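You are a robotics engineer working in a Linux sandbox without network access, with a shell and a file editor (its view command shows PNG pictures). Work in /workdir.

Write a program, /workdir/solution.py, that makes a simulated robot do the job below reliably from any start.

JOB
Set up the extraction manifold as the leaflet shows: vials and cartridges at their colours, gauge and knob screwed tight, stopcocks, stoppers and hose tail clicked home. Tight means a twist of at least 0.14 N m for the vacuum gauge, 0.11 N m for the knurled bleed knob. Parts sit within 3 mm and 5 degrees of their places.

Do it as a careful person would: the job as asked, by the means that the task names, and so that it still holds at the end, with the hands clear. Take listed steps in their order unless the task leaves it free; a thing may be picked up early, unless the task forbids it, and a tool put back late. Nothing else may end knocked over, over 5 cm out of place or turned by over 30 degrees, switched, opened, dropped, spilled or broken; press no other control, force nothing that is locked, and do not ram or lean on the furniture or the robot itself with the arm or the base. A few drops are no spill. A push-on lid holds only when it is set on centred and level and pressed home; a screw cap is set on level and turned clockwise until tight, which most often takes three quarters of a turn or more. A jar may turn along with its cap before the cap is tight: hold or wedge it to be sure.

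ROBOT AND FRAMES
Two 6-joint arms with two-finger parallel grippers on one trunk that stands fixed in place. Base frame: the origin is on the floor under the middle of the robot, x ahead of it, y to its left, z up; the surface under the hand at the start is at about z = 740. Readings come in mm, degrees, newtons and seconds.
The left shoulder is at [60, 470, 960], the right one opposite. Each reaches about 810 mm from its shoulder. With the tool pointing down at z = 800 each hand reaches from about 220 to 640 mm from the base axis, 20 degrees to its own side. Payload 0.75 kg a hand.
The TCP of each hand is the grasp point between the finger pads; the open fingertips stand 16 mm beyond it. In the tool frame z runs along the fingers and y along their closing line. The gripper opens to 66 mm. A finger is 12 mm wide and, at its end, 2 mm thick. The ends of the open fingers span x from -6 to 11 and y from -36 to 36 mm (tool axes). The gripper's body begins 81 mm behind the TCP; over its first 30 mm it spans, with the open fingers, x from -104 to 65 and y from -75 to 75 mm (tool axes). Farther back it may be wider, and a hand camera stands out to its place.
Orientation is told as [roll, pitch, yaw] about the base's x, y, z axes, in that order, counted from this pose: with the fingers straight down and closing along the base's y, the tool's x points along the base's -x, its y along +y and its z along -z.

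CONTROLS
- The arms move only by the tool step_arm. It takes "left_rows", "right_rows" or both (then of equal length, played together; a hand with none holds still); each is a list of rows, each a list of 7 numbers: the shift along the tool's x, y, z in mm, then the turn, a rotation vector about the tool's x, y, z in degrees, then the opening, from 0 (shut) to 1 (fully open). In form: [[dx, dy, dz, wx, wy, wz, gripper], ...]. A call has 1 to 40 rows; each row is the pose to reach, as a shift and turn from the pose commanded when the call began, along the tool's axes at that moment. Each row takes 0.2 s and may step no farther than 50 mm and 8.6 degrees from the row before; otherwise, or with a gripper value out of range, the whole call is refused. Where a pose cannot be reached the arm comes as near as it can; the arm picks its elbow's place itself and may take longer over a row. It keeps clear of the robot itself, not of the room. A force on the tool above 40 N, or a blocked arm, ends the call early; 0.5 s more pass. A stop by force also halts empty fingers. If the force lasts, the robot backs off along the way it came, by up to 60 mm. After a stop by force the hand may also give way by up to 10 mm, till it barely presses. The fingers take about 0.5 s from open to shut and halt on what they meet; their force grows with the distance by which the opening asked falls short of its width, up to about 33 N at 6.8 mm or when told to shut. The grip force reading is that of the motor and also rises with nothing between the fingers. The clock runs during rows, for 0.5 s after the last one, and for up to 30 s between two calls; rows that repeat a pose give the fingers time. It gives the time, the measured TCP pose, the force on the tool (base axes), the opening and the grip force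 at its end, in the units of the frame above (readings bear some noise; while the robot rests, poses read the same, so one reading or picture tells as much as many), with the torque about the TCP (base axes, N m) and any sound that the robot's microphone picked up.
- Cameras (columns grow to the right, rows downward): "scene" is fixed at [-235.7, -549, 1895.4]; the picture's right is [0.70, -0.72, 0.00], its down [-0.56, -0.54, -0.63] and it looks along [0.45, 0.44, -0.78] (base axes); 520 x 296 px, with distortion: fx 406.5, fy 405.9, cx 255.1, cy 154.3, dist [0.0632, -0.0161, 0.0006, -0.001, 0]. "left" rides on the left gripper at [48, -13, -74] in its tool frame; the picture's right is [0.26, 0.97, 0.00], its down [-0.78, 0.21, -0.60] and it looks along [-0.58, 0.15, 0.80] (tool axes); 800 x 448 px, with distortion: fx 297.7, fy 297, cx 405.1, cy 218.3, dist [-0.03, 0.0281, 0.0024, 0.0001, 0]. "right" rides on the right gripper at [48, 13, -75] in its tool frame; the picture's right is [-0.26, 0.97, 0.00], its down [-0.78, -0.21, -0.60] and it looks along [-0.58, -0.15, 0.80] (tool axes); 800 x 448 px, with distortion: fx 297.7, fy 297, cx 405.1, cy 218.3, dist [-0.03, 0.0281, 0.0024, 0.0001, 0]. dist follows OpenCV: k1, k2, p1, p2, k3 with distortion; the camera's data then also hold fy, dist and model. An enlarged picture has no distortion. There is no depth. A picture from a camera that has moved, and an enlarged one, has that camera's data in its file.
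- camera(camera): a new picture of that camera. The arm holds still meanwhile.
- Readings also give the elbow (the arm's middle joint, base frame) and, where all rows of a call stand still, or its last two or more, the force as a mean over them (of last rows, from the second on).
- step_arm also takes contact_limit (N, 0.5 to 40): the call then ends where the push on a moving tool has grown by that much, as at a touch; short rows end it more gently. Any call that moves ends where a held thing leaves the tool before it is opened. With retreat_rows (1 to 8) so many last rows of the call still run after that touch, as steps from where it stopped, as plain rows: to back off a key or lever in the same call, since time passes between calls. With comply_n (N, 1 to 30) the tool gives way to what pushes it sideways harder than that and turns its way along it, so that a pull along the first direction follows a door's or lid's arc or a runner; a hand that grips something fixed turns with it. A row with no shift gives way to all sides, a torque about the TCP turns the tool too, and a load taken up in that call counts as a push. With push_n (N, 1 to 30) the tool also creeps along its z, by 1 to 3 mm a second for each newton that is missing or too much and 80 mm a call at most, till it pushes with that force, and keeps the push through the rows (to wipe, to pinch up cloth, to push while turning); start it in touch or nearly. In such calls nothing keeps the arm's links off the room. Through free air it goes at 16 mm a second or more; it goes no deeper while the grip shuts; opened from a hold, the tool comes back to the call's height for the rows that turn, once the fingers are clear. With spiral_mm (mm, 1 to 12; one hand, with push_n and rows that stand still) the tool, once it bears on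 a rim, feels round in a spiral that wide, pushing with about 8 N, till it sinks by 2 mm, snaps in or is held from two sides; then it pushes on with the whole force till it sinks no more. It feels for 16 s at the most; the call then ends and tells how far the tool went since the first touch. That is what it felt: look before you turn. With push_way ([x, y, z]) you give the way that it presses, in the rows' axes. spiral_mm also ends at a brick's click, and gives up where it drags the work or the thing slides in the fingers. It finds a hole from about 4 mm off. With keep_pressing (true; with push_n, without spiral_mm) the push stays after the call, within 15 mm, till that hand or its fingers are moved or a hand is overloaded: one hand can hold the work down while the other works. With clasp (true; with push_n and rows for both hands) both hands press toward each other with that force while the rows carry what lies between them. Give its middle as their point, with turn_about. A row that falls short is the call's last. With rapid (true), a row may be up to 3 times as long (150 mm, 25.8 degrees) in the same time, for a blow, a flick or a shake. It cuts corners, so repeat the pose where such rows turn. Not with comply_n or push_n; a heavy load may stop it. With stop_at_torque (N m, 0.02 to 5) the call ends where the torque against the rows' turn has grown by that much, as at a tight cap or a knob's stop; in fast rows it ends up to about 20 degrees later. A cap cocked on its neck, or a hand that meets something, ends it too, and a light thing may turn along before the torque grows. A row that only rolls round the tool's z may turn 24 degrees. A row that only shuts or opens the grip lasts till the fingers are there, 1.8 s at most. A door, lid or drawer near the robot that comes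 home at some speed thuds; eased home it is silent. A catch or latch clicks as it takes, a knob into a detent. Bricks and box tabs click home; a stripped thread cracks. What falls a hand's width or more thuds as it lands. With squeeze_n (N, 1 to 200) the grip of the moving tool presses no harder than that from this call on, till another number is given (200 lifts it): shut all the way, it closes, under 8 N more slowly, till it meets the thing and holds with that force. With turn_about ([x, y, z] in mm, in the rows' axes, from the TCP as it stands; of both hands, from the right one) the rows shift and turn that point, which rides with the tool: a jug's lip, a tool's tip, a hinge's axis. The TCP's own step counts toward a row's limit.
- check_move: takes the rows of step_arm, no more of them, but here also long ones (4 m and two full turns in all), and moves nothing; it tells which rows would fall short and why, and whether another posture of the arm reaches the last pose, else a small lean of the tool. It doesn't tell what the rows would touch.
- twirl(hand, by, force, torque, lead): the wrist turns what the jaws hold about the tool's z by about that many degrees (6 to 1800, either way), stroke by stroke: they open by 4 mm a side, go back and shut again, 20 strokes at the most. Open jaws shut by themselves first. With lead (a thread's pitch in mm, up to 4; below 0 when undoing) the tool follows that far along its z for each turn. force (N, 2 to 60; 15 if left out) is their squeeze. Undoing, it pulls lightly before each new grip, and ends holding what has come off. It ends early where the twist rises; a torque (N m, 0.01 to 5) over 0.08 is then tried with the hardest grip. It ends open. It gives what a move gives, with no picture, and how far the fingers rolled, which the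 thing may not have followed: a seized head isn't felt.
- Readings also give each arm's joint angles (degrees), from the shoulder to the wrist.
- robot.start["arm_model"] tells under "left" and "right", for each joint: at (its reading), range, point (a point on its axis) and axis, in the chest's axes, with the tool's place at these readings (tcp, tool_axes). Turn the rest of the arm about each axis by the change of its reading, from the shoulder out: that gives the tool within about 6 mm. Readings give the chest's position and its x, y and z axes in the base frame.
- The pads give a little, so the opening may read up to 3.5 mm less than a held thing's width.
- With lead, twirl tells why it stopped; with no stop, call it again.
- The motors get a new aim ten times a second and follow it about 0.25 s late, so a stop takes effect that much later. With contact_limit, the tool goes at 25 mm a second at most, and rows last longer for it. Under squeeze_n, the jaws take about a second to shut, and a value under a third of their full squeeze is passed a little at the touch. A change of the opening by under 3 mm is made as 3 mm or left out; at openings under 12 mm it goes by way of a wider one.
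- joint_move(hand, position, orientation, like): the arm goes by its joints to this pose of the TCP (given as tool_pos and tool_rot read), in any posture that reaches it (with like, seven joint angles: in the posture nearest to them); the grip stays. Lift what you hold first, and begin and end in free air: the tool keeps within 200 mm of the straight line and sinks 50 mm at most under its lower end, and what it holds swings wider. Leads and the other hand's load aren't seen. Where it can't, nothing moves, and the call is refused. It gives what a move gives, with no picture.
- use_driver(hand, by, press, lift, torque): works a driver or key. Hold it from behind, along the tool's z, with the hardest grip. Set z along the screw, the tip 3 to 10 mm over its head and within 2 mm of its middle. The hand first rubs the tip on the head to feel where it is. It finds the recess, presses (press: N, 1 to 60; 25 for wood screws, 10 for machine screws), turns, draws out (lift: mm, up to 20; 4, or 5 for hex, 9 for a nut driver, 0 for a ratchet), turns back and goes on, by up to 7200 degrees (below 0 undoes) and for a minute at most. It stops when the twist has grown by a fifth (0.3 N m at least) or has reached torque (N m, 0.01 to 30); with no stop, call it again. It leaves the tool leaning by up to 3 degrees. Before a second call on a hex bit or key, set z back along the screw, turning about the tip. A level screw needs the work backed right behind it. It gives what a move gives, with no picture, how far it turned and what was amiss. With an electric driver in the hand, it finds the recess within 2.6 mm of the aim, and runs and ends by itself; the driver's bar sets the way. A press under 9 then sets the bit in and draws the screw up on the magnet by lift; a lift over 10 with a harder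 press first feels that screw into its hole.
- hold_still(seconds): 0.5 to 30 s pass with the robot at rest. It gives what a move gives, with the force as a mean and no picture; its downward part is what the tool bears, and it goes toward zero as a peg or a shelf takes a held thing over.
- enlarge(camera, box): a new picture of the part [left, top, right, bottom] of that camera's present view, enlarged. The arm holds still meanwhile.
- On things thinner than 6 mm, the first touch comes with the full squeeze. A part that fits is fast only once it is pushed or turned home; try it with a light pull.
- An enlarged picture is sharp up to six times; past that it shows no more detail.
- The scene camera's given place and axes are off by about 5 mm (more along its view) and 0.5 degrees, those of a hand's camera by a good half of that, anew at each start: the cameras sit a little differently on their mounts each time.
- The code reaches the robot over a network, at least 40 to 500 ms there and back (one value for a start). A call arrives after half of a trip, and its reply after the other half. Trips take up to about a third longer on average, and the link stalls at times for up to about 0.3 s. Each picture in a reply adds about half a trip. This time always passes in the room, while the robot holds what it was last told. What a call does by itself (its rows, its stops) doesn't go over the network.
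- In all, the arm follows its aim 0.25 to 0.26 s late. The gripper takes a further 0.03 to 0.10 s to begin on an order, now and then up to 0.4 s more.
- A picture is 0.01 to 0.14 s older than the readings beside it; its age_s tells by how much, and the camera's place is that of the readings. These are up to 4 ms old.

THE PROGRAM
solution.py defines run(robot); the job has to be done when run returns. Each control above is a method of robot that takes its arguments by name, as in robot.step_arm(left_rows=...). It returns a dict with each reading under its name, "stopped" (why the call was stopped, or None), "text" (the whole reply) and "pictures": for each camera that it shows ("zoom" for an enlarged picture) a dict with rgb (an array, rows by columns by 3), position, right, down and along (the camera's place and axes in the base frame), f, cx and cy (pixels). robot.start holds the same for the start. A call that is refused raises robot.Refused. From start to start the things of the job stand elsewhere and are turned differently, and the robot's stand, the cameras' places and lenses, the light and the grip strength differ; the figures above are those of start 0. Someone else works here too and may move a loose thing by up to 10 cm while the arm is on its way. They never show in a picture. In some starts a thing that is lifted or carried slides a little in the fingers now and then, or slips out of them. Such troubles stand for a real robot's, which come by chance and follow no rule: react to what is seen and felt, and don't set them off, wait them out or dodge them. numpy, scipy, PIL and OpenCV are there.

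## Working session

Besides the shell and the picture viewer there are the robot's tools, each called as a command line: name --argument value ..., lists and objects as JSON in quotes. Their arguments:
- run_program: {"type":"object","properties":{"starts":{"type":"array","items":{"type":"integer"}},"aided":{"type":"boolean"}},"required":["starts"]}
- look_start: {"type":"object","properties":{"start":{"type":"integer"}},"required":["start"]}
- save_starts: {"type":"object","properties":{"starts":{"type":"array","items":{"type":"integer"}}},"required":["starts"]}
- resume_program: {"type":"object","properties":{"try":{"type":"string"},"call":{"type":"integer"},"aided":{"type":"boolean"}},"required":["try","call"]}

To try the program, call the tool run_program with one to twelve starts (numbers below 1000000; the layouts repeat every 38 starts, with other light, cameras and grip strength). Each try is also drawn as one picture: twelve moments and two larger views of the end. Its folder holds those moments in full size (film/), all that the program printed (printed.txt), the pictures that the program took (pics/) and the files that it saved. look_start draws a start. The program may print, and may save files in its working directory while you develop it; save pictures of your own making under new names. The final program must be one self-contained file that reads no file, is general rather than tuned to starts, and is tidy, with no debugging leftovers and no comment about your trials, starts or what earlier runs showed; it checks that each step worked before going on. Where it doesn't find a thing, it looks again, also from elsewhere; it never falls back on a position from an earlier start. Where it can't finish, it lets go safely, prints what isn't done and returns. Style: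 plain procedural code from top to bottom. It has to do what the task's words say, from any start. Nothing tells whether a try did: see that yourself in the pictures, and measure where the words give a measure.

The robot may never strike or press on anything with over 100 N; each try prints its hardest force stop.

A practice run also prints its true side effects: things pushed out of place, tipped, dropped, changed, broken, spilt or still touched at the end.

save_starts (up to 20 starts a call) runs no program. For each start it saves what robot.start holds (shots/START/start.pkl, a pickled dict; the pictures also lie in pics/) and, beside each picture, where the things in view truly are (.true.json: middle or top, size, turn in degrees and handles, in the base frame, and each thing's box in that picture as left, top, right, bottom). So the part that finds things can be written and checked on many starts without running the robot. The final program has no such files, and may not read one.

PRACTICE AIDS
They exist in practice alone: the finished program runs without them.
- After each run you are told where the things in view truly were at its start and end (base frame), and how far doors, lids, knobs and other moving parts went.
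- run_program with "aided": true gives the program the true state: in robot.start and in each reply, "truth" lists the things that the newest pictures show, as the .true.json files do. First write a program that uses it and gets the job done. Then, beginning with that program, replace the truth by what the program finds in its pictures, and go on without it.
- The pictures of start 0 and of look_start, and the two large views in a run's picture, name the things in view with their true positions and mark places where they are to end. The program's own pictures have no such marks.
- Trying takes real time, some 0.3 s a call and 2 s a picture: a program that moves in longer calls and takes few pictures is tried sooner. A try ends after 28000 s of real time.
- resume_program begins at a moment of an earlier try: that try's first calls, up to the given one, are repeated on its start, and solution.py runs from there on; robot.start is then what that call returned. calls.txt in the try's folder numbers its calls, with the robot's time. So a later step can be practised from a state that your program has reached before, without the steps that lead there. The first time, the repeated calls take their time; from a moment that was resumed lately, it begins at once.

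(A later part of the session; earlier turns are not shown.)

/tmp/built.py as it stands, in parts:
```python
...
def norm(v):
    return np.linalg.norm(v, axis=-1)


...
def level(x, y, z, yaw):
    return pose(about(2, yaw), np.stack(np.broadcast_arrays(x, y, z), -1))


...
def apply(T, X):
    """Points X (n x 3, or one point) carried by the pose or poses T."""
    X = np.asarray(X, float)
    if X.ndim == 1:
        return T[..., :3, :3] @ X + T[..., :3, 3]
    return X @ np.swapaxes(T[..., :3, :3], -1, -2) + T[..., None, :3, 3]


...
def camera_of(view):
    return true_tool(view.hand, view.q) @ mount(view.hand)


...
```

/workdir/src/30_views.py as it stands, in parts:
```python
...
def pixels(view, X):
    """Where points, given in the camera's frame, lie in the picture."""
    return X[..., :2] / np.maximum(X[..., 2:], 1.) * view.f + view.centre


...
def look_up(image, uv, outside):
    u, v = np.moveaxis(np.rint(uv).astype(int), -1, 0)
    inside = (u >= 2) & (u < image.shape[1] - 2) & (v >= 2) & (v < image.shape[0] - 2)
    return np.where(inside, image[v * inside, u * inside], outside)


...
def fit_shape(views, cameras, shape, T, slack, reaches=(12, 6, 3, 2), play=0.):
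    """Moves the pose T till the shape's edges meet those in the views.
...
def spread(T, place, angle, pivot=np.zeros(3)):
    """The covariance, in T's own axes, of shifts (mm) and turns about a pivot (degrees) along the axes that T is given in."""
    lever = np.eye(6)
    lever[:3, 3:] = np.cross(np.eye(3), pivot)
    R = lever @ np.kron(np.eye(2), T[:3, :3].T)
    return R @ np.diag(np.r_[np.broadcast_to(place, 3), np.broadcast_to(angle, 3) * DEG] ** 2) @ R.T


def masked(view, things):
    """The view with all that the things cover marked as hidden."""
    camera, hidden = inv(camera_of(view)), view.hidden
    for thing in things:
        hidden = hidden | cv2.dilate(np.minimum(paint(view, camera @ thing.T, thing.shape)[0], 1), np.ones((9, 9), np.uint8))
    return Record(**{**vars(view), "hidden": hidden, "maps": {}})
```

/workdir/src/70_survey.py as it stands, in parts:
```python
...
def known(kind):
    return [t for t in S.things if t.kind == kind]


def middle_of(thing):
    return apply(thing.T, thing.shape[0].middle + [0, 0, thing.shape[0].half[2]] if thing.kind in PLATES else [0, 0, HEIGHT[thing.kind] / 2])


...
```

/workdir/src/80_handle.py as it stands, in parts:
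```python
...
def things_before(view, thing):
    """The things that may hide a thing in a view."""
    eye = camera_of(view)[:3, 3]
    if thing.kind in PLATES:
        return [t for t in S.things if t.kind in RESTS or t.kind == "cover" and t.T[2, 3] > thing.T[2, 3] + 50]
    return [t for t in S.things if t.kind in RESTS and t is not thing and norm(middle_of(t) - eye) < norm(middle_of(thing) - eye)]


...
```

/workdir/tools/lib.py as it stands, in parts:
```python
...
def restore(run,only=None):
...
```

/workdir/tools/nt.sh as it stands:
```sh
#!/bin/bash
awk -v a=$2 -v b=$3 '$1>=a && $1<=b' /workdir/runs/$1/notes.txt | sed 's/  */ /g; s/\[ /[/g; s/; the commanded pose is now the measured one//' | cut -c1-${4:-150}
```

View /workdir/v/m.png

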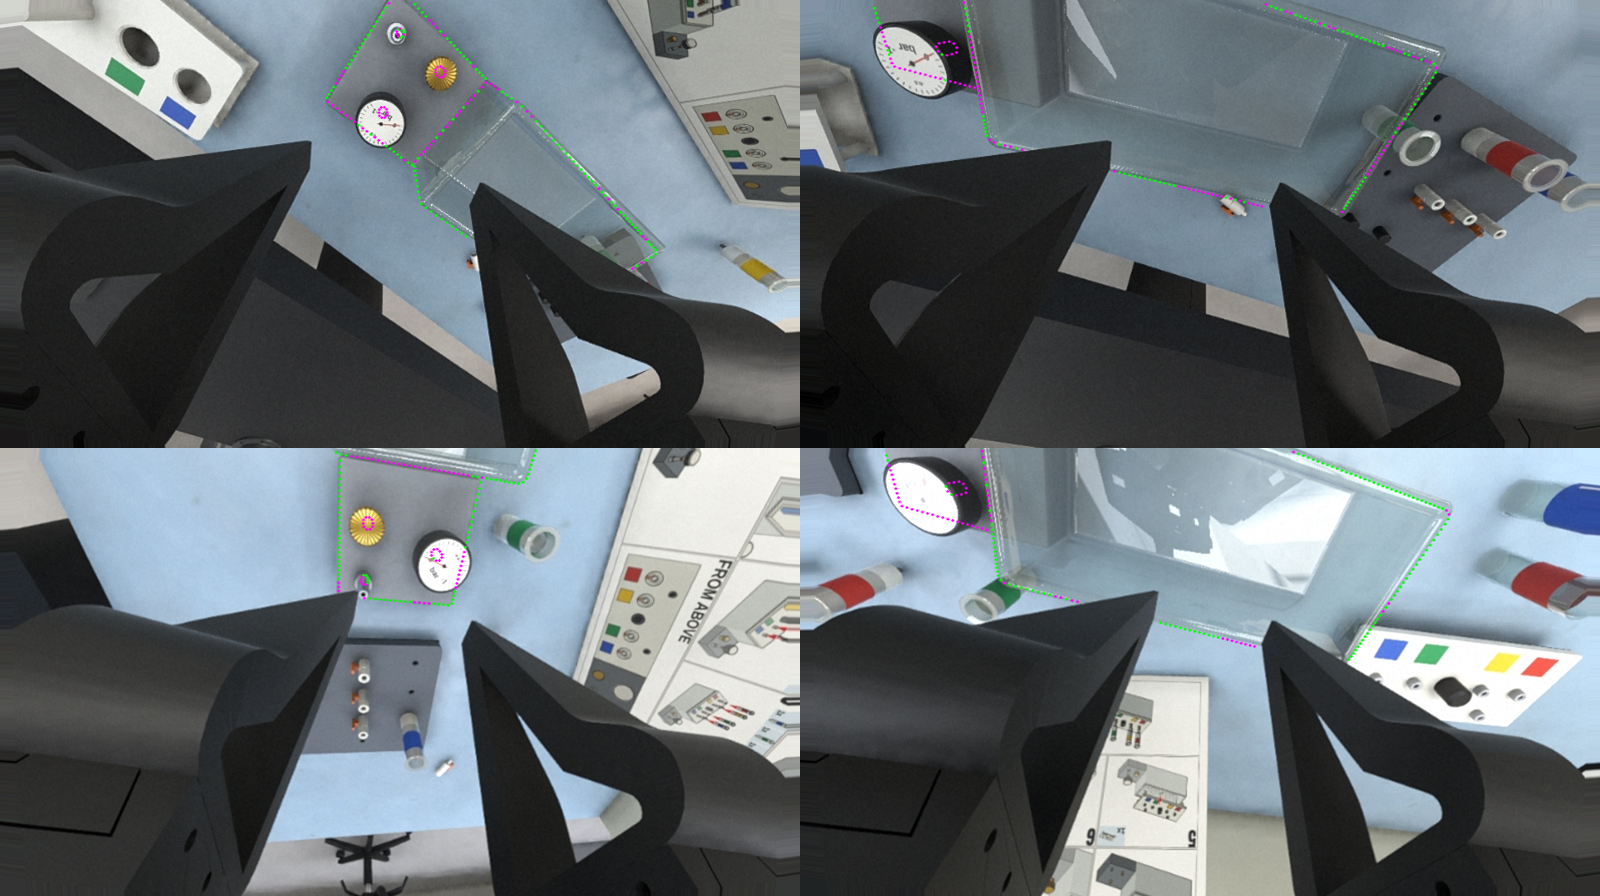

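```bash
cd /workdir && cat > tools/t_ch.py <<'EOF'
import sys; sys.path.insert(0,'/workdir/tools')
from lib import *
import collections
R=collections.defaultdict(list); rng=np.random.default_rng(0)
ends=np.array([[-112,0,115],[112,0,115.]])
for run in ['028_start2','028_start4','028_start6','028_start13','028_start16','028_start17','027_start9','027_start10','027_start11']:
    D,V=restore(run,range(50)); st=pickle.load(open(f'/workdir/runs/W_{run[4:]}/log.pkl','rb'))['state']; S.__dict__.update(st)
    for t in S.things: t.shape=SHAPES[t.kind]
    ch=known('chamber')[0]; ref=ch.T; good=[]
    for v in V[:50]:
        X=apply(inv(camera_of(v)),apply(ref,[0,0,100]))
        if v.tag=='' and 60<X[2] and norm(X)<400 and not look_up(v.hidden,pixels(v,X[None]),1)[0]: good.append(masked(v,things_before(v,ch)))
    if len(good)<3: print(run,len(good)); continue
    for trial in range(8):
        vs=[good[k] for k in rng.permutation(len(good))[:3]]; T0=ref@level(*rng.normal(0,3,2),0,rng.normal(0,1.2)*DEG)
        def fit(vs,doubt,T0=T0,n=5,play=0):
            C=[camera_of(v) for v in vs]; first=np.clip(max((doubt+1)*v.f/norm(middle_of(ch)-c[:3,3]) for v,c in zip(vs,C)),6,40)
            return fit_shape(vs,C,ch.shape,T0,spread(T0,[doubt,doubt,1.2],[.3,.3,doubt/2]),np.geomspace(first,2,n),play)
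        def err(f): return abs(apply(inv(ref)@f.T,ends)-ends)[:,:2].max()
        R['1v d3'].append(err(fit(vs[:1],3))); R['1v d10'].append(err(fit(vs[:1],10)))
        R['3v d3'].append(err(fit(vs,3,play=.5))); R['3v d10'].append(err(fit(vs,10,play=.5))); R['2v d10'].append(err(fit(vs[:2],10,play=.5)))
        f=fit(vs,10,play=.5); R['3v d10 x2'].append(err(fit(vs,8,f.T,play=.5)))
for k,e in R.items(): print(k,np.percentile(e,[50,75,90,97,100]))
EOF
time python tools/t_ch.py
```

```text
028_start2 1
027_start11 2
1v d3 [1.04 1.43 4.59 7.43 8.57]
1v d10 [0.9  1.27 1.89 2.75 2.96]
3v d3 [0.67 1.04 2.19 6.77 8.06]
3v d10 [0.59 0.72 0.98 1.44 1.47]
2v d10 [0.67 0.87 1.39 2.08 2.1 ]
3v d10 x2 [0.59 0.76 1.23 1.64 1.89]
real	0m40.007s
user	0m38.956s
sys	0m0.499s
```

```bash
cd /workdir && tools/nt.sh 028_start13 425 562 140 | sed 's/ sd .*//' | grep -v "arrive" | head -42; python tools/show.py c4 o 028_start13 t432-570
```

```text
426 closed 42.20 of 44 31.00
429 grip gauge 0 0.95 300 [-1.35 0.27 -0.68] [-0.76 -0.17 -0.94]
429 turn 0.89
435 grip gauge 0 0.85 300 [0. 0.02 0.03] [-0.58 -0.06 -0.93]
435 plate chamber 0.75 188 [-0.26 0.13 0.27 -0.34 -0.36 0.15]
448 sink 0 [-0.6 0.56 2.04] [-4.5, 5.0, 3.5] 42.20
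449 sink 0 [-0.37 0. -0.36] [-7.1, 9.1, 4.4] 42.20
455 refit gauge 0.95 0.95 359 [-0.38 -0.11 -0.28] [-0.14 0.1 -0.11] [-0. 0. 1. 784.86]
455 off gauge [0.11 -0.38 -0.28 0.12 0.22 -164.19]
455 stroke gauge left 4.52 285.00 0 False
461 refit gauge 0.95 0.95 362 [-0.7 -0.02 -0.52] [-0.1 0.23 -0.1 ] [-0. -0. 1. 784.61]
478 stroke 0.00 short 0.30 [0.02, 0.13, 0.08] [-0.2, 1.2, -1.0] [1.14 -1.57 1.24] 58.20 0.00
502 stroke 0.00 short -0.17 [-0.24, -0.28, 0.03] [-2.4, 1.1, -4.5] [3.58 -3.39 6.23] 42.60 15.80
502 resistance -0.05 0
517 !! the fingers missed the gauge
525 plate chamber 0.61 137 [-0.08 0.46 -0.93 0.36 0.04 -0.14]
534 inspect gauge [507. 142. 802.] [('upright', 0.17), ('leaning', 0.04), ('lying', 0.03)]
550 seen gauge leaning 0.84 [570. 120. 758.] 49
559 inspect gauge [570. 120. 758.] [('leaning', 0.97), ('leaning', 0.95), ('upright', 0.18)]
559 seen gauge leaning 0.97 [570. 120. 758.] 49
559 off gauge [9.64 69.55 -38.06 12.13 48.25 -28.13]
559 no grip gauge inf 0.61
559 no grip gauge inf 0.59
559 !! no grip for the gauge
```

View /workdir/v/m.png

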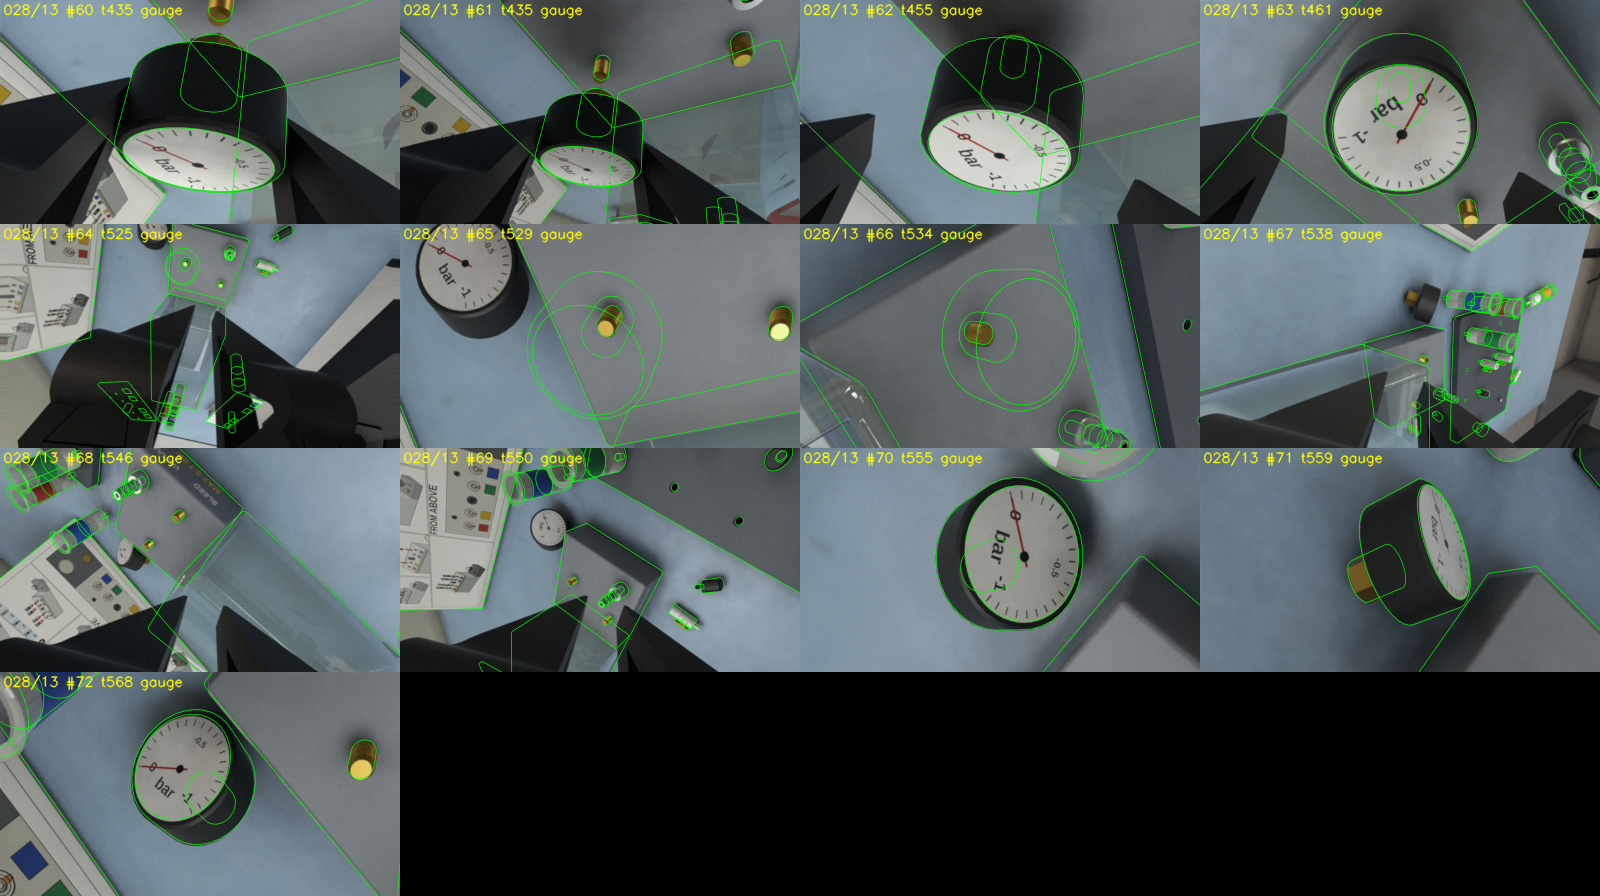

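```bash
cd /workdir; wc -l src/*.py tools/*.py; ls; ls runs 2>/dev/null | tail -30; cat solution.py
```

```text
    15 src/00_head.py
   162 src/10_maths.py
   158 src/20_shapes.py
   247 src/30_views.py
   103 src/40_calib.py
   235 src/50_find.py
   187 src/60_move.py
   173 src/65_room.py
   260 src/70_survey.py
   163 src/72_parts.py
   188 src/75_grips.py
   409 src/80_handle.py
    78 src/85_slide.py
   281 src/90_job.py
    89 tools/ana.py
    34 tools/build.py
    21 tools/cal1.py
    57 tools/cal2.py
     8 tools/calls.py
    29 tools/collect.py
    50 tools/dev.py
     9 tools/ed.py
    22 tools/exp19.py
    14 tools/gripsheet.py
    17 tools/handviews.py
    12 tools/held.py
    21 tools/layouts.py
   110 tools/lib.py
    52 tools/live.py
    15 tools/mkwarm.py
    53 tools/mock.py
    14 tools/mont.py
    14 tools/partsheet.py
    15 tools/plateviews.py
    24 tools/recal.py
    25 tools/refits.py
    22 tools/show.py
    20 tools/t_aim.py
    19 tools/t_aim2.py
    14 tools/t_aim3.py
    19 tools/t_cart.py
    23 tools/t_ch.py
    31 tools/t_cock.py
    19 tools/t_cock2.py
    16 tools/t_depth.py
    26 tools/t_far.py
    21 tools/t_hyst.py
    13 tools/t_leaf.py
    13 tools/t_link.py
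    44 tools/t_model.py
    41 tools/t_parts.py
    37 tools/t_plan.py
    41 tools/t_plates.py
    27 tools/t_seek.py
    21 tools/t_slide.py
     9 tools/t_stiff.py
    13 tools/t_stiff2.py
    12 tools/t_survey.py
    11 tools/t_vial.py
    13 tools/t_yaw.py
    15 tools/topview.py
  3904 total
cal1.pkl
notes.txt
pics
runs
shots
solution.py
src
start0
tools
v
027_start11
027_start4
027_start9
028_start13
028_start16
028_start17
028_start2
028_start4
028_start6
W_start0
W_start1
W_start10
W_start11
W_start12
W_start13
W_start14
W_start15
W_start16
W_start17
W_start2
W_start20
W_start21
W_start3
W_start30
W_start4
W_start5
W_start6
W_start7
W_start8
W_start9
import sys; sys.path.insert(0,'/workdir/tools')
from live import *
@guarded
def run(robot):
    LIMIT[0]=4200
    if MOCK: warm(robot,"W")
    else: begin(robot); survey(); save_warm()
    undone=[]
    try: do_steps(undone)
    except Trouble as t: print("STOP",t,undone); note("!! STOP",t)
    clear_hands()
```

```bash
cd /workdir; cat src/80_handle.py
```

```text
# ------------------------------------------------------------------ taking and putting

WEIGHT = {"carrier": .15, "cover": .25, "gauge": .1, "vial": .03}
SNAPPING = ("hose tail", "stopper", "stopcock")
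ASIDES = lattice(10, 10, 21, 21)
PAD = np.array([PAD_MIDDLE, 0, 10])


def corners(thing):
    return apply(thing.T, np.vstack([p.points[::3] for p in thing.shape]))


def move_plate(plate, T):
    """Gives a plate a new pose, along with all that rides on it."""
    for thing in obstacles(*S.unknown, plate):
        if thing.T[2, 3] > plate.T[2, 3] + 2 and within(plate, thing.T[:2, 3], 0):
            thing.T = T @ inv(plate.T) @ thing.T
    plate.T = T


def things_before(view, thing):
    """The things that may hide a thing in a view."""
    eye = camera_of(view)[:3, 3]
    if thing.kind in PLATES:
        return [t for t in S.things if t.kind in RESTS or t.kind == "cover" and t.T[2, 3] > thing.T[2, 3] + 50]
    return [t for t in S.things if t.kind in RESTS and t is not thing and norm(middle_of(t) - eye) < norm(middle_of(thing) - eye)]


def fit_plate(view, plate, start, doubt):
    """Fits a plate to one view from a pose that may be so many mm off."""
    view, camera = masked(view, things_before(view, plate)), camera_of(view)
    first = np.clip((doubt + 1) * view.f / norm(middle_of(plate) - camera[:3, 3]), 6, 40)
    slack = spread(start, [doubt, doubt, 1.2], [.3, .3, doubt / 2])
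    fit = fit_shape([view], [camera], plate.shape, start, slack, np.geomspace(first, 2, 5))
    note("  plate", plate.kind, fit.share, fit.counts[0], gap(plate.T, fit.T) * [1, 1, 1, 57, 57, 57],
         "sd", np.sqrt(np.diag(np.linalg.inv(fit.firmness + 1e-3 * np.eye(6))))[[0, 1, 2, 5]] * [1, 1, 1, 57])
    fit.there = None if fit.counts[0] <= 40 else bool(fit.share > .55)
    return fit


def refit_plate(view, plate, doubt=3):
    """Corrects a plate's pose from one view; tells whether it is there, or gives None if too little of it shows."""
    lying_flat = plate.T[2, 2] > np.cos(1.5 * DEG)
    fit = fit_plate(view, plate, level(*plate.T[:2, 3], plate.stay.height, yaw_of(plate.T)) if lying_flat else plate.T, doubt)
    if fit.there:
        move_plate(plate, fit.T)
    return fit.there


def refit(hand, thing):
    """Looks at a thing from where the hand stands and corrects its pose; tells whether it is there."""
    view = take_view(hand, corners(thing), 3.2)
    if thing.kind in PLATES:
        return refit_plate(view, thing)
    for doubt in (5, 12):
        fit = fit_part(thing.kind, thing.T, [masked(view, things_before(view, thing))], (doubt, doubt, 1.2), (2, 2, 8))
        if fit.rating > .45:
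            break
    note("  refit", thing.kind, fit.rating, fit.share, fit.counts[0], fit.T[:3, 3] - thing.T[:3, 3], gap(thing.T, fit.T)[3:] / DEG, fit.T[2])
    if fit.rating > .45:
        thing.T, thing.handle_seen = fit.T, getattr(fit, "handle_seen", False)
    return fit.rating > .45


def check_grip(hand):
    """Looks how the held thing sits in the fingers; tells whether it was seen."""
    held = S.held[hand]
    view = take_view(hand, corners(held.thing), 4)

    def fitter(grip):
        fits = []
        for slide, lean in ((2, 0), (6, 0), (5, 14), (5, -14), (5, 30), (5, -30)):
            start = shift(*PAD) @ pose(about(1, lean * DEG)) @ shift(*-PAD) @ grip
            slack = spread(start, [slide, .3, slide], [.7, 1.5 * slide, .7], apply(inv(start), PAD))
            slack[5, 5] += (5 * DEG) ** 2
            fits.append(fit_shape([view], [mount(hand)], held.thing.shape, start, slack, np.geomspace(min(slide * view.f / 48, 60), 2, 6)))
            if fits[-1].share > .72:
                break
        return max(fits, key=lambda f: f.share + .04 * (f is fits[0]) - .3 * angle_between(f.T[:3, 2], grip[:3, 2]))

    fit = with_handle(fitter, [view], [mount(hand)], held.thing.kind, held.grip)
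    note("  grip", held.thing.kind, 0, fit.share, fit.counts[0], fit.T[:3, 3] - held.grip[:3, 3], turn_vector(fit.T[:3, :3] @ held.grip[:3, :3].T) / DEG)
    if fit.share > .48:
        held.grip, held.thing.T = fit.T, tool(hand) @ fit.T
    held.thing.handle_seen = fit.share > .48 and getattr(fit, "handle_seen", False)
    return fit.share > .48


def centred(G):
    """The pose that a round thing takes in the tool's frame when the fingers close on it."""
    axis, nearest = G[:3, 2], G[:3, 3] + G[:3, 2] * dot(G[:3, 2], PAD - G[:3, 3])
    return shift(*nearest * [1, 0, 1]) @ pose(swing(axis, axis * [1, 0, 1])) @ shift(*-nearest) @ G


def gripping(hand, radius):
    return abs(S.width[hand] + 1.3 - 2 * radius) < 3.6


def reach_for(thing, move):
    """Brings the open fingers round a thing, after a last look at it."""
    hand, back, believed = move.hand, stand_off(thing.kind, move.G), thing.T
    activate(hand)
    travel(hand, joints_for(hand, thing.T @ inv(move.G) @ shift(0, 0, -back)), opening_for(move.radius))
    if not refit(hand, thing):
        raise Trouble(f"the {thing.kind} is not where it was")
    T = thing.T @ inv(move.G)
    if norm(gap(believed @ inv(move.G), T)[:3]) > 4:
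        if not np.isfinite(rate_tools(hand, T[None], back, opening_for(move.radius), 25, [thing])[0]):
            raise Trouble(f"the {thing.kind} needs another grip")
    glide(hand, T @ shift(0, 0, 8 - back))
    arrive(hand, T, EZ[None] * 10, .9)


def lift_clear(hand):
    """Lifts the held thing straight up, out of whatever it stands in."""
    heights = np.arange(25, 140, 20)
    q = joints_for(hand, pose(p=heights[:, None] * EZ) @ tool(hand))
    reached = np.minimum.accumulate(leeway(q)) > 0
    room = room_at(hand, q[reached]) if reached.any() else [0]
    glide(hand, shift(0, 0, heights[np.minimum(room, 8).argmax()]) @ tool(hand), 7)


def take(thing, move):
    """Grips a thing, lightly at first, and lifts it."""
    hand = move.hand
    thing.tried.append((hand, move.G))
    reach_for(thing, move)
    grip = centred(inv(tool(hand)) @ thing.T)
    for squeeze in (8, 200):
        reply = set_fingers(hand, 0, squeeze_n=squeeze)
        note("  closed", S.width[hand], "of", 2 * move.radius, reply[hand + "_grasp_force"])
        if not gripping(hand, move.radius):
            raise Trouble(f"the fingers missed the {thing.kind}")
    S.held[hand] = Record(thing=thing, grip=grip, planned=move.G, radius=move.radius, place=move.place)
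    S.load[hand], thing.turned = WEIGHT.get(family(thing.kind), 0.), 0.
    lift_clear(hand)
    if not gripping(hand, move.radius):
        raise Trouble(f"the {thing.kind} slipped out")
    check_grip(hand)


def let_go(hand):
    """Opens the fingers and draws the hand back."""
    held = S.held[hand]
    ease(hand)
    S.held[hand], S.load[hand] = None, 0.
    set_fingers(hand, opening_for(held.radius))
    resync(hand)
    glide(hand, tool(hand) @ shift(0, 0, -stand_off(held.thing.kind, held.grip)))


def rate_turns(hand, place):
    """The turns about its own axis with which the held thing can be brought to a place, and their costs."""
    held = S.held[hand]
    turns = AZIMUTHS[:1] if held.thing.kind in KEYED else AZIMUTHS
    off = gap(inv(held.grip), inv(held.planned))
    as_planned = norm(off[:3]) < 5 and norm(off[3:]) < 10 * DEG
    for grip in [held.grip] + [held.planned] * int(as_planned):
        cost = rate_tools(hand, pose_at(place) @ turns @ inv(grip), stand_off(held.thing.kind, grip),
                          opening_for(held.radius), place.lift, [held.thing])
        if np.isfinite(cost).any():
            break
    return turns, cost


def look_over(hand, place):
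    """Looks at the held thing and at the plate below it from one spot, so that the camera's errors cancel."""
    held = S.held[hand]
    if not check_grip(hand) and not gripping(hand, held.radius):
        raise Trouble(f"the {held.thing.kind} slipped out")
    if place.plate and held.thing.kind in RESTS:
        mouth = pose_at(place)[:3, 3] + EZ * place.sunk
        if not refit_plate(take_view(hand, mouth, 1.5), place.plate) and refit_plate(take_view(hand, mouth, 1), place.plate) is False:
            raise Trouble(f"the {place.plate.kind} is not where it was")


def next_aside(hand, misses):
    """The likeliest offset of a hole from where it was seen, given the points at which the held thing has met its rim."""
    sight = unit(S.held[hand].thing.T[:3, 3] - (tool(hand) @ mount(hand))[:3, 3])
    draws = S.random.normal(size=(3000, 5))
    holes = (.7 * draws[:, :3] + 1.2 * draws[:, 3:4] * sight) * np.exp(.35 * draws[:, 4:])
    likely = np.ones(len(holes))
    for miss in misses:
        off, height = norm((miss - holes)[:, :2]), (miss - holes)[:, 2]
        likely *= (1 - .93 * np.exp(-(off / 1.3) ** 4)) * (.1 + np.exp(-2 * (height - np.clip(off - 2.4, -2.4, 0)) ** 2))
    return ASIDES[(likely @ (norm(ASIDES - holes[:, None, :2]) < 1.2)).argmax()] * bool(misses)


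def last_click():
    """Whether a part was last heard to snap home or to pop loose; empty if neither."""
    return max(("", "snap", "pop"), key=lambda click: S.heard.rfind(click) if click else -1)


def lean_on(hand, T, force, point):
    reply = bear_down(hand, T, force, point)
    if S.held[hand] and not gripping(hand, S.held[hand].radius) and last_click() != "snap":
        raise Trouble(f"the {S.held[hand].thing.kind} slipped out")
    return reply


def sink(hand, seat, lowest, hardest=10):
    """Lowers the held thing to so far above its seat, bearing down where it sticks; gives the height that it reaches."""
    held, force = S.held[hand], 0
    height, held.touch = held.thing.T[2, 3] - seat[2, 3], held.thing.T
    while height > lowest + .8 and force <= hardest:
        before, reach = height, .5 if force else min(5, height - lowest + .5)
        reply = lean_on(hand, shift(0, 0, height - reach) @ seat @ inv(held.grip), force, held.grip[:3, 3])
        height = held.thing.T[2, 3] - seat[2, 3]
        held.touch = held.touch if force else held.thing.T
        note("  sink", force, held.thing.T[:3, 3] - seat[:3, 3], reply[hand + "_contact_force"], S.width[hand])
        if reply["stopped"]:
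            break
        force = 0 if before - height > (2 if force else reach * .6) else force + 5
    return height


def press(hand, point, forces):
    """Presses down harder and harder, till a snap is heard or the hand gives way."""
    T = tool(hand)
    for force in forces:
        if last_click() == "snap":
            break
        reply = lean_on(hand, T, force, point)
        note("  press", force, apply(tool(hand), point) - apply(T, point), reply[hand + "_contact_force"], S.width[hand])
        if reply["stopped"] or norm(apply(tool(hand), point) - apply(T, point)) > 4:
            break


def set_true(hand, place, seat, feet):
    """Lowers a plate that has room to either side onto its seat, and again if it lands beside it."""
    held = S.held[hand]
    check_grip(hand)
    refit_plate(take_view(hand, corners(place.plate), 1), place.plate)
    for _ in range(3):
        arrive(hand, seat(3.5) @ inv(held.grip), apply(held.grip, feet), 1.)
        height = sink(hand, seat(), 0)
        if norm((held.thing.T - seat())[:2, 3]) < 1:
            break
    return height


def put(hand, place):
    """Brings the held thing over a place and lowers it in, feeling for the hole where it misses."""
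    held, kind = S.held[hand], S.held[hand].thing.kind
    held.place = place
    for S.cramped in sorted({S.cramped, True}):
        turns, cost = rate_turns(hand, place)
        note("  turn", cost.min())
        if np.isfinite(cost).any():
            break
    else:
        raise Trouble(f"the {kind} sits badly in the fingers")
    feet = np.c_[oblong(210, 80), np.zeros(4)] if kind in PLATES else np.zeros((1, 3))
    shallow = 0 < place.sunk < 5  # too shallow to tell by sight: the rim is felt first
    misses, mouth, aside, scale = [], place.sunk, np.zeros(2), 1.5 if kind in PLATES else 1

    def seat(height=0.):
        return shift(*aside, height) @ pose_at(place) @ turns[cost.argmin()]

    travel(hand, joints_for(hand, seat(place.lift) @ inv(held.grip)))
    for attempt in range(12):
        feeling = shallow and attempt % 4 == 0
        if feeling or not shallow:
            if place.lift > place.sunk + 26 or attempt:
                glide(hand, seat(place.sunk + 12) @ inv(held.grip), 16)
            resync(hand)
            look_over(hand, place)
        aside = unit(tool(hand)[:2, 1]) * 6.5 if feeling else next_aside(hand, misses) * scale
        glide(hand, seat(place.sunk + 8) @ inv(held.grip))
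        if held.thing.T[2, 3] > seat(place.sunk + 14)[2, 3]:
            raise Trouble(f"something is in the {kind}'s way")
        arrive(hand, seat(place.sunk + 3.5) @ inv(held.grip), apply(held.grip, feet), (1.1 if feeling else .7 * scale) if place.plate else 2)
        height = sink(hand, seat(), max(place.sunk - 5, -3 * shallow), 0 if feeling else 10)
        miss = (held.touch - pose_at(place))[:3, 3]
        if shallow:
            mouth = np.clip(height, place.sunk - 3 if feeling else mouth, place.sunk + 4)
        if height < mouth - (1.9 if shallow else 2.3) or place.sunk == 0:
            if place.sunk > 30:
                aside = np.zeros(2)
                glide(hand, seat(7) @ inv(held.grip), 9, learn=False)
            if family(kind) == "cartridge" and place.sunk:
                set_fingers(hand, 0, squeeze_n=8)
            if kind == "carrier" and place.plate:
                height = set_true(hand, place, seat, feet)
            elif place.sunk > 5:
                height = sink(hand, seat(), 2 if kind in SNAPPING else 0)
            if height < 4.5:
                return
            set_fingers(hand, 0, squeeze_n=200)
        note("  missed", height, miss - mouth * EZ)
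        misses.append((miss - mouth * EZ) / scale)
        ease(hand)
        glide(hand, shift(0, 0, seat(place.sunk + 6)[2, 3] - held.thing.T[2, 3]) @ tool(hand), 6, learn=False)
    raise Trouble(f"the {kind} does not go into its place")


def tamp(thing):
    """Presses on a part's top with the shut fingertips."""
    tilts = np.repeat(np.arange(-3, 7) * 10, 24)
    tips = np.c_[PAD_MIDDLE + 4.5 * np.sign(tilts), 0 * tilts, FINGERTIP + 0 * tilts]
    G = pose(about(1, np.pi + tilts * DEG), tips) @ shift(0, 0, -HEIGHT[thing.kind] - 4) @ np.tile(AZIMUTHS, (10, 1, 1))
    costs = {h: rate_tools(h, thing.T @ inv(G), 32, opening_for(4), 25, [thing]) + (tilts / 20) ** 2 + staleness(thing, h, G)
             for h in HANDS}
    hand = min(HANDS, key=lambda h: costs[h].min())
    k = costs[hand].argmin()
    thing.tried.append((hand, G[k]))
    note("tamp", hand, tilts[k], costs[hand][k])
    if not np.isfinite(costs[hand][k]):
        raise Trouble(f"no way to press on the {thing.kind}")
    reach_for(thing, Record(hand=hand, G=G[k], radius=4))
    set_fingers(hand, 0, squeeze_n=200)
    bear_down(hand, shift(0, 0, -6) @ tool(hand), 0, tips[k])
    press(hand, tips[k], (6, 15, 21, 26, 31))
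    ease(hand)
    glide(hand, shift(0, 0, 8) @ tool(hand) @ shift(0, 0, -28), learn=False)
    set_fingers(hand, opening_for(4))


# ------------------------------------------------------------------ screwing

THREADS = {"knob": Record(pitch=1.25, turns=6, squeeze=200, twist=.18), "gauge": Record(pitch=1.5, turns=3, squeeze=18, twist=.21)}
SHORT_STROKE = 40 * DEG


def plan_stroke(thing):
    """The hand and grip that give a part the longest clockwise turn in comfort, and that turn."""
    grips = grips_for(thing.kind)
    strokes = []
    for S.cramped, poorer in ((False, 1), (True, 2.5)):
        allowed = np.isfinite(grips.cost) & (abs(grips.tilt) <= 60)[:, None] & (grips.cost < grips.cost.min() + poorer)
        for hand in HANDS:
            cost = grips.cost + rate_grips(thing, thing.T[None], hand, allowed)[0] + ((grips.tilt / 30) ** 2 + (grips.tilt != 0))[:, None]
            cost += staleness(thing, hand, grips.G)
            q = np.nan_to_num(backward(hand, thing.T @ inv(grips.G)))
            onward = np.where(abs(np.roll(q, -1, 1) - q).max(-1) < 40 * DEG, np.maximum(cost, np.roll(cost, -1, 1)), np.inf)
            for steps in range(2, 20):
                total = np.max([np.roll(onward, -n, 1) for n in range(steps)], 0) + 24 / steps + 3 * S.cramped
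                k, a = np.unravel_index(total.argmin(), total.shape)
                G = shift(-PAD_MIDDLE * (grips.tilt[k] == 0), 0, 0) @ grips.G[k, a]
                strokes.append(Record(cost=total[k, a], hand=hand, G=G, radius=grips.radius[k], angle=steps * 15 * DEG,
                                      cramped=S.cramped, tilt=grips.tilt[k]))
        stroke = min(strokes, key=lambda s: s.cost)
        if stroke.cost < 12:
            break
    S.cramped = stroke.cramped
    note("stroke", thing.kind, stroke.hand, stroke.cost, stroke.angle / DEG, stroke.tilt, S.cramped)
    if not np.isfinite(stroke.cost):
        raise Trouble(f"no way to turn the {thing.kind}")
    return stroke


def screw(thing):
    """Turns a part down its stud, stroke by stroke, till it has twice stood more than the twist that makes it tight."""
    thread, chamber = THREADS[thing.kind], known("chamber")[0]
    length = 2 * np.pi * thread.turns

    def follow_thread():
        left = max(0., length - thing.turned) / (2 * np.pi) * thread.pitch
        thing.T = level(*thing.T[:2, 3], chamber.T[2, 3] + BLOCK_TOP + left, 0)

    def swing_hand(first, last, **options):
        angles = np.linspace(first, last, 3 + int(abs(last - first) / DEG / 6))
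        arc = joints_for(hand, thing.T @ level(0, 0, 0, -angles) @ inv(stroke.G))
        if not np.isfinite(arc).all():
            raise Trouble(f"the {thing.kind} has gone out of reach")
        reply = follow(hand, arc, 42, 8, learn=False, **options)
        if reply["stopped"]:
            raise Trouble(f"turning the {thing.kind} was stopped: {reply['stopped']}")
        return reply

    def twist(first):
        """Turns the hand on to the stroke's end; gives the torque that it meets there, its own friction included."""
        reply = swing_hand(first, stroke.angle, dwell=3, relax=False)
        note("  stroke", thing.turned / DEG, "short", stroke.angle / DEG - (-yaw_of(tool(hand) @ stroke.G) / DEG + 30) % 360 + 30, reply[hand + "_torque"], reply[hand + "_contact_force"], (tool(hand) @ stroke.G)[:3, 3] - thing.T[:3, 3], S.width[hand], reply[hand + "_grasp_force"])
        return reply[hand + "_torque"][2] + np.cross(tool(hand)[:3, 3] - thing.T[:3, 3], reply[hand + "_contact_force"])[2] / 1000

    follow_thread()
    stroke = plan_stroke(thing)
    hand, refusals = stroke.hand, 0
    thing.tried.append((hand, stroke.G))
    reach_for(thing, stroke)
    follow_thread()
    idle = twist(0)
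    for count in range(120):
        if refusals == 2 or thing.turned > 1.3 * length + 2 * np.pi:
            break
        first = stroke.angle - np.clip(length + 70 * DEG - thing.turned, min(SHORT_STROKE, stroke.angle), stroke.angle)
        swing_hand(stroke.angle, first, dwell=1)
        if count % 3 == 2 or thing.turned > length:
            before = thing.T
            refit(hand, thing)
            dragged, thing.T = shift(*(thing.T - before)[:2, 3], 0), before
            move_plate(chamber, dragged @ chamber.T)
            swing_hand(first, first)
        set_fingers(hand, 0, squeeze_n=thread.squeeze if thing.turned < length + np.pi else 200)
        if not gripping(hand, stroke.radius):
            raise Trouble(f"the fingers missed the {thing.kind}")
        resistance = twist(first) - idle
        thing.turned += stroke.angle - first
        refusals = refusals + 1 if resistance > thread.twist and thing.turned > length else 0
        note("  resistance", resistance, refusals)
        set_fingers(hand, opening_for(stroke.radius))
        follow_thread()
    glide(hand, tool(hand) @ shift(0, 0, -stand_off(thing.kind, stroke.G)))
    if refusals < 2:
        thing.turned = length
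        raise Trouble(f"the {thing.kind} does not get tight")
```

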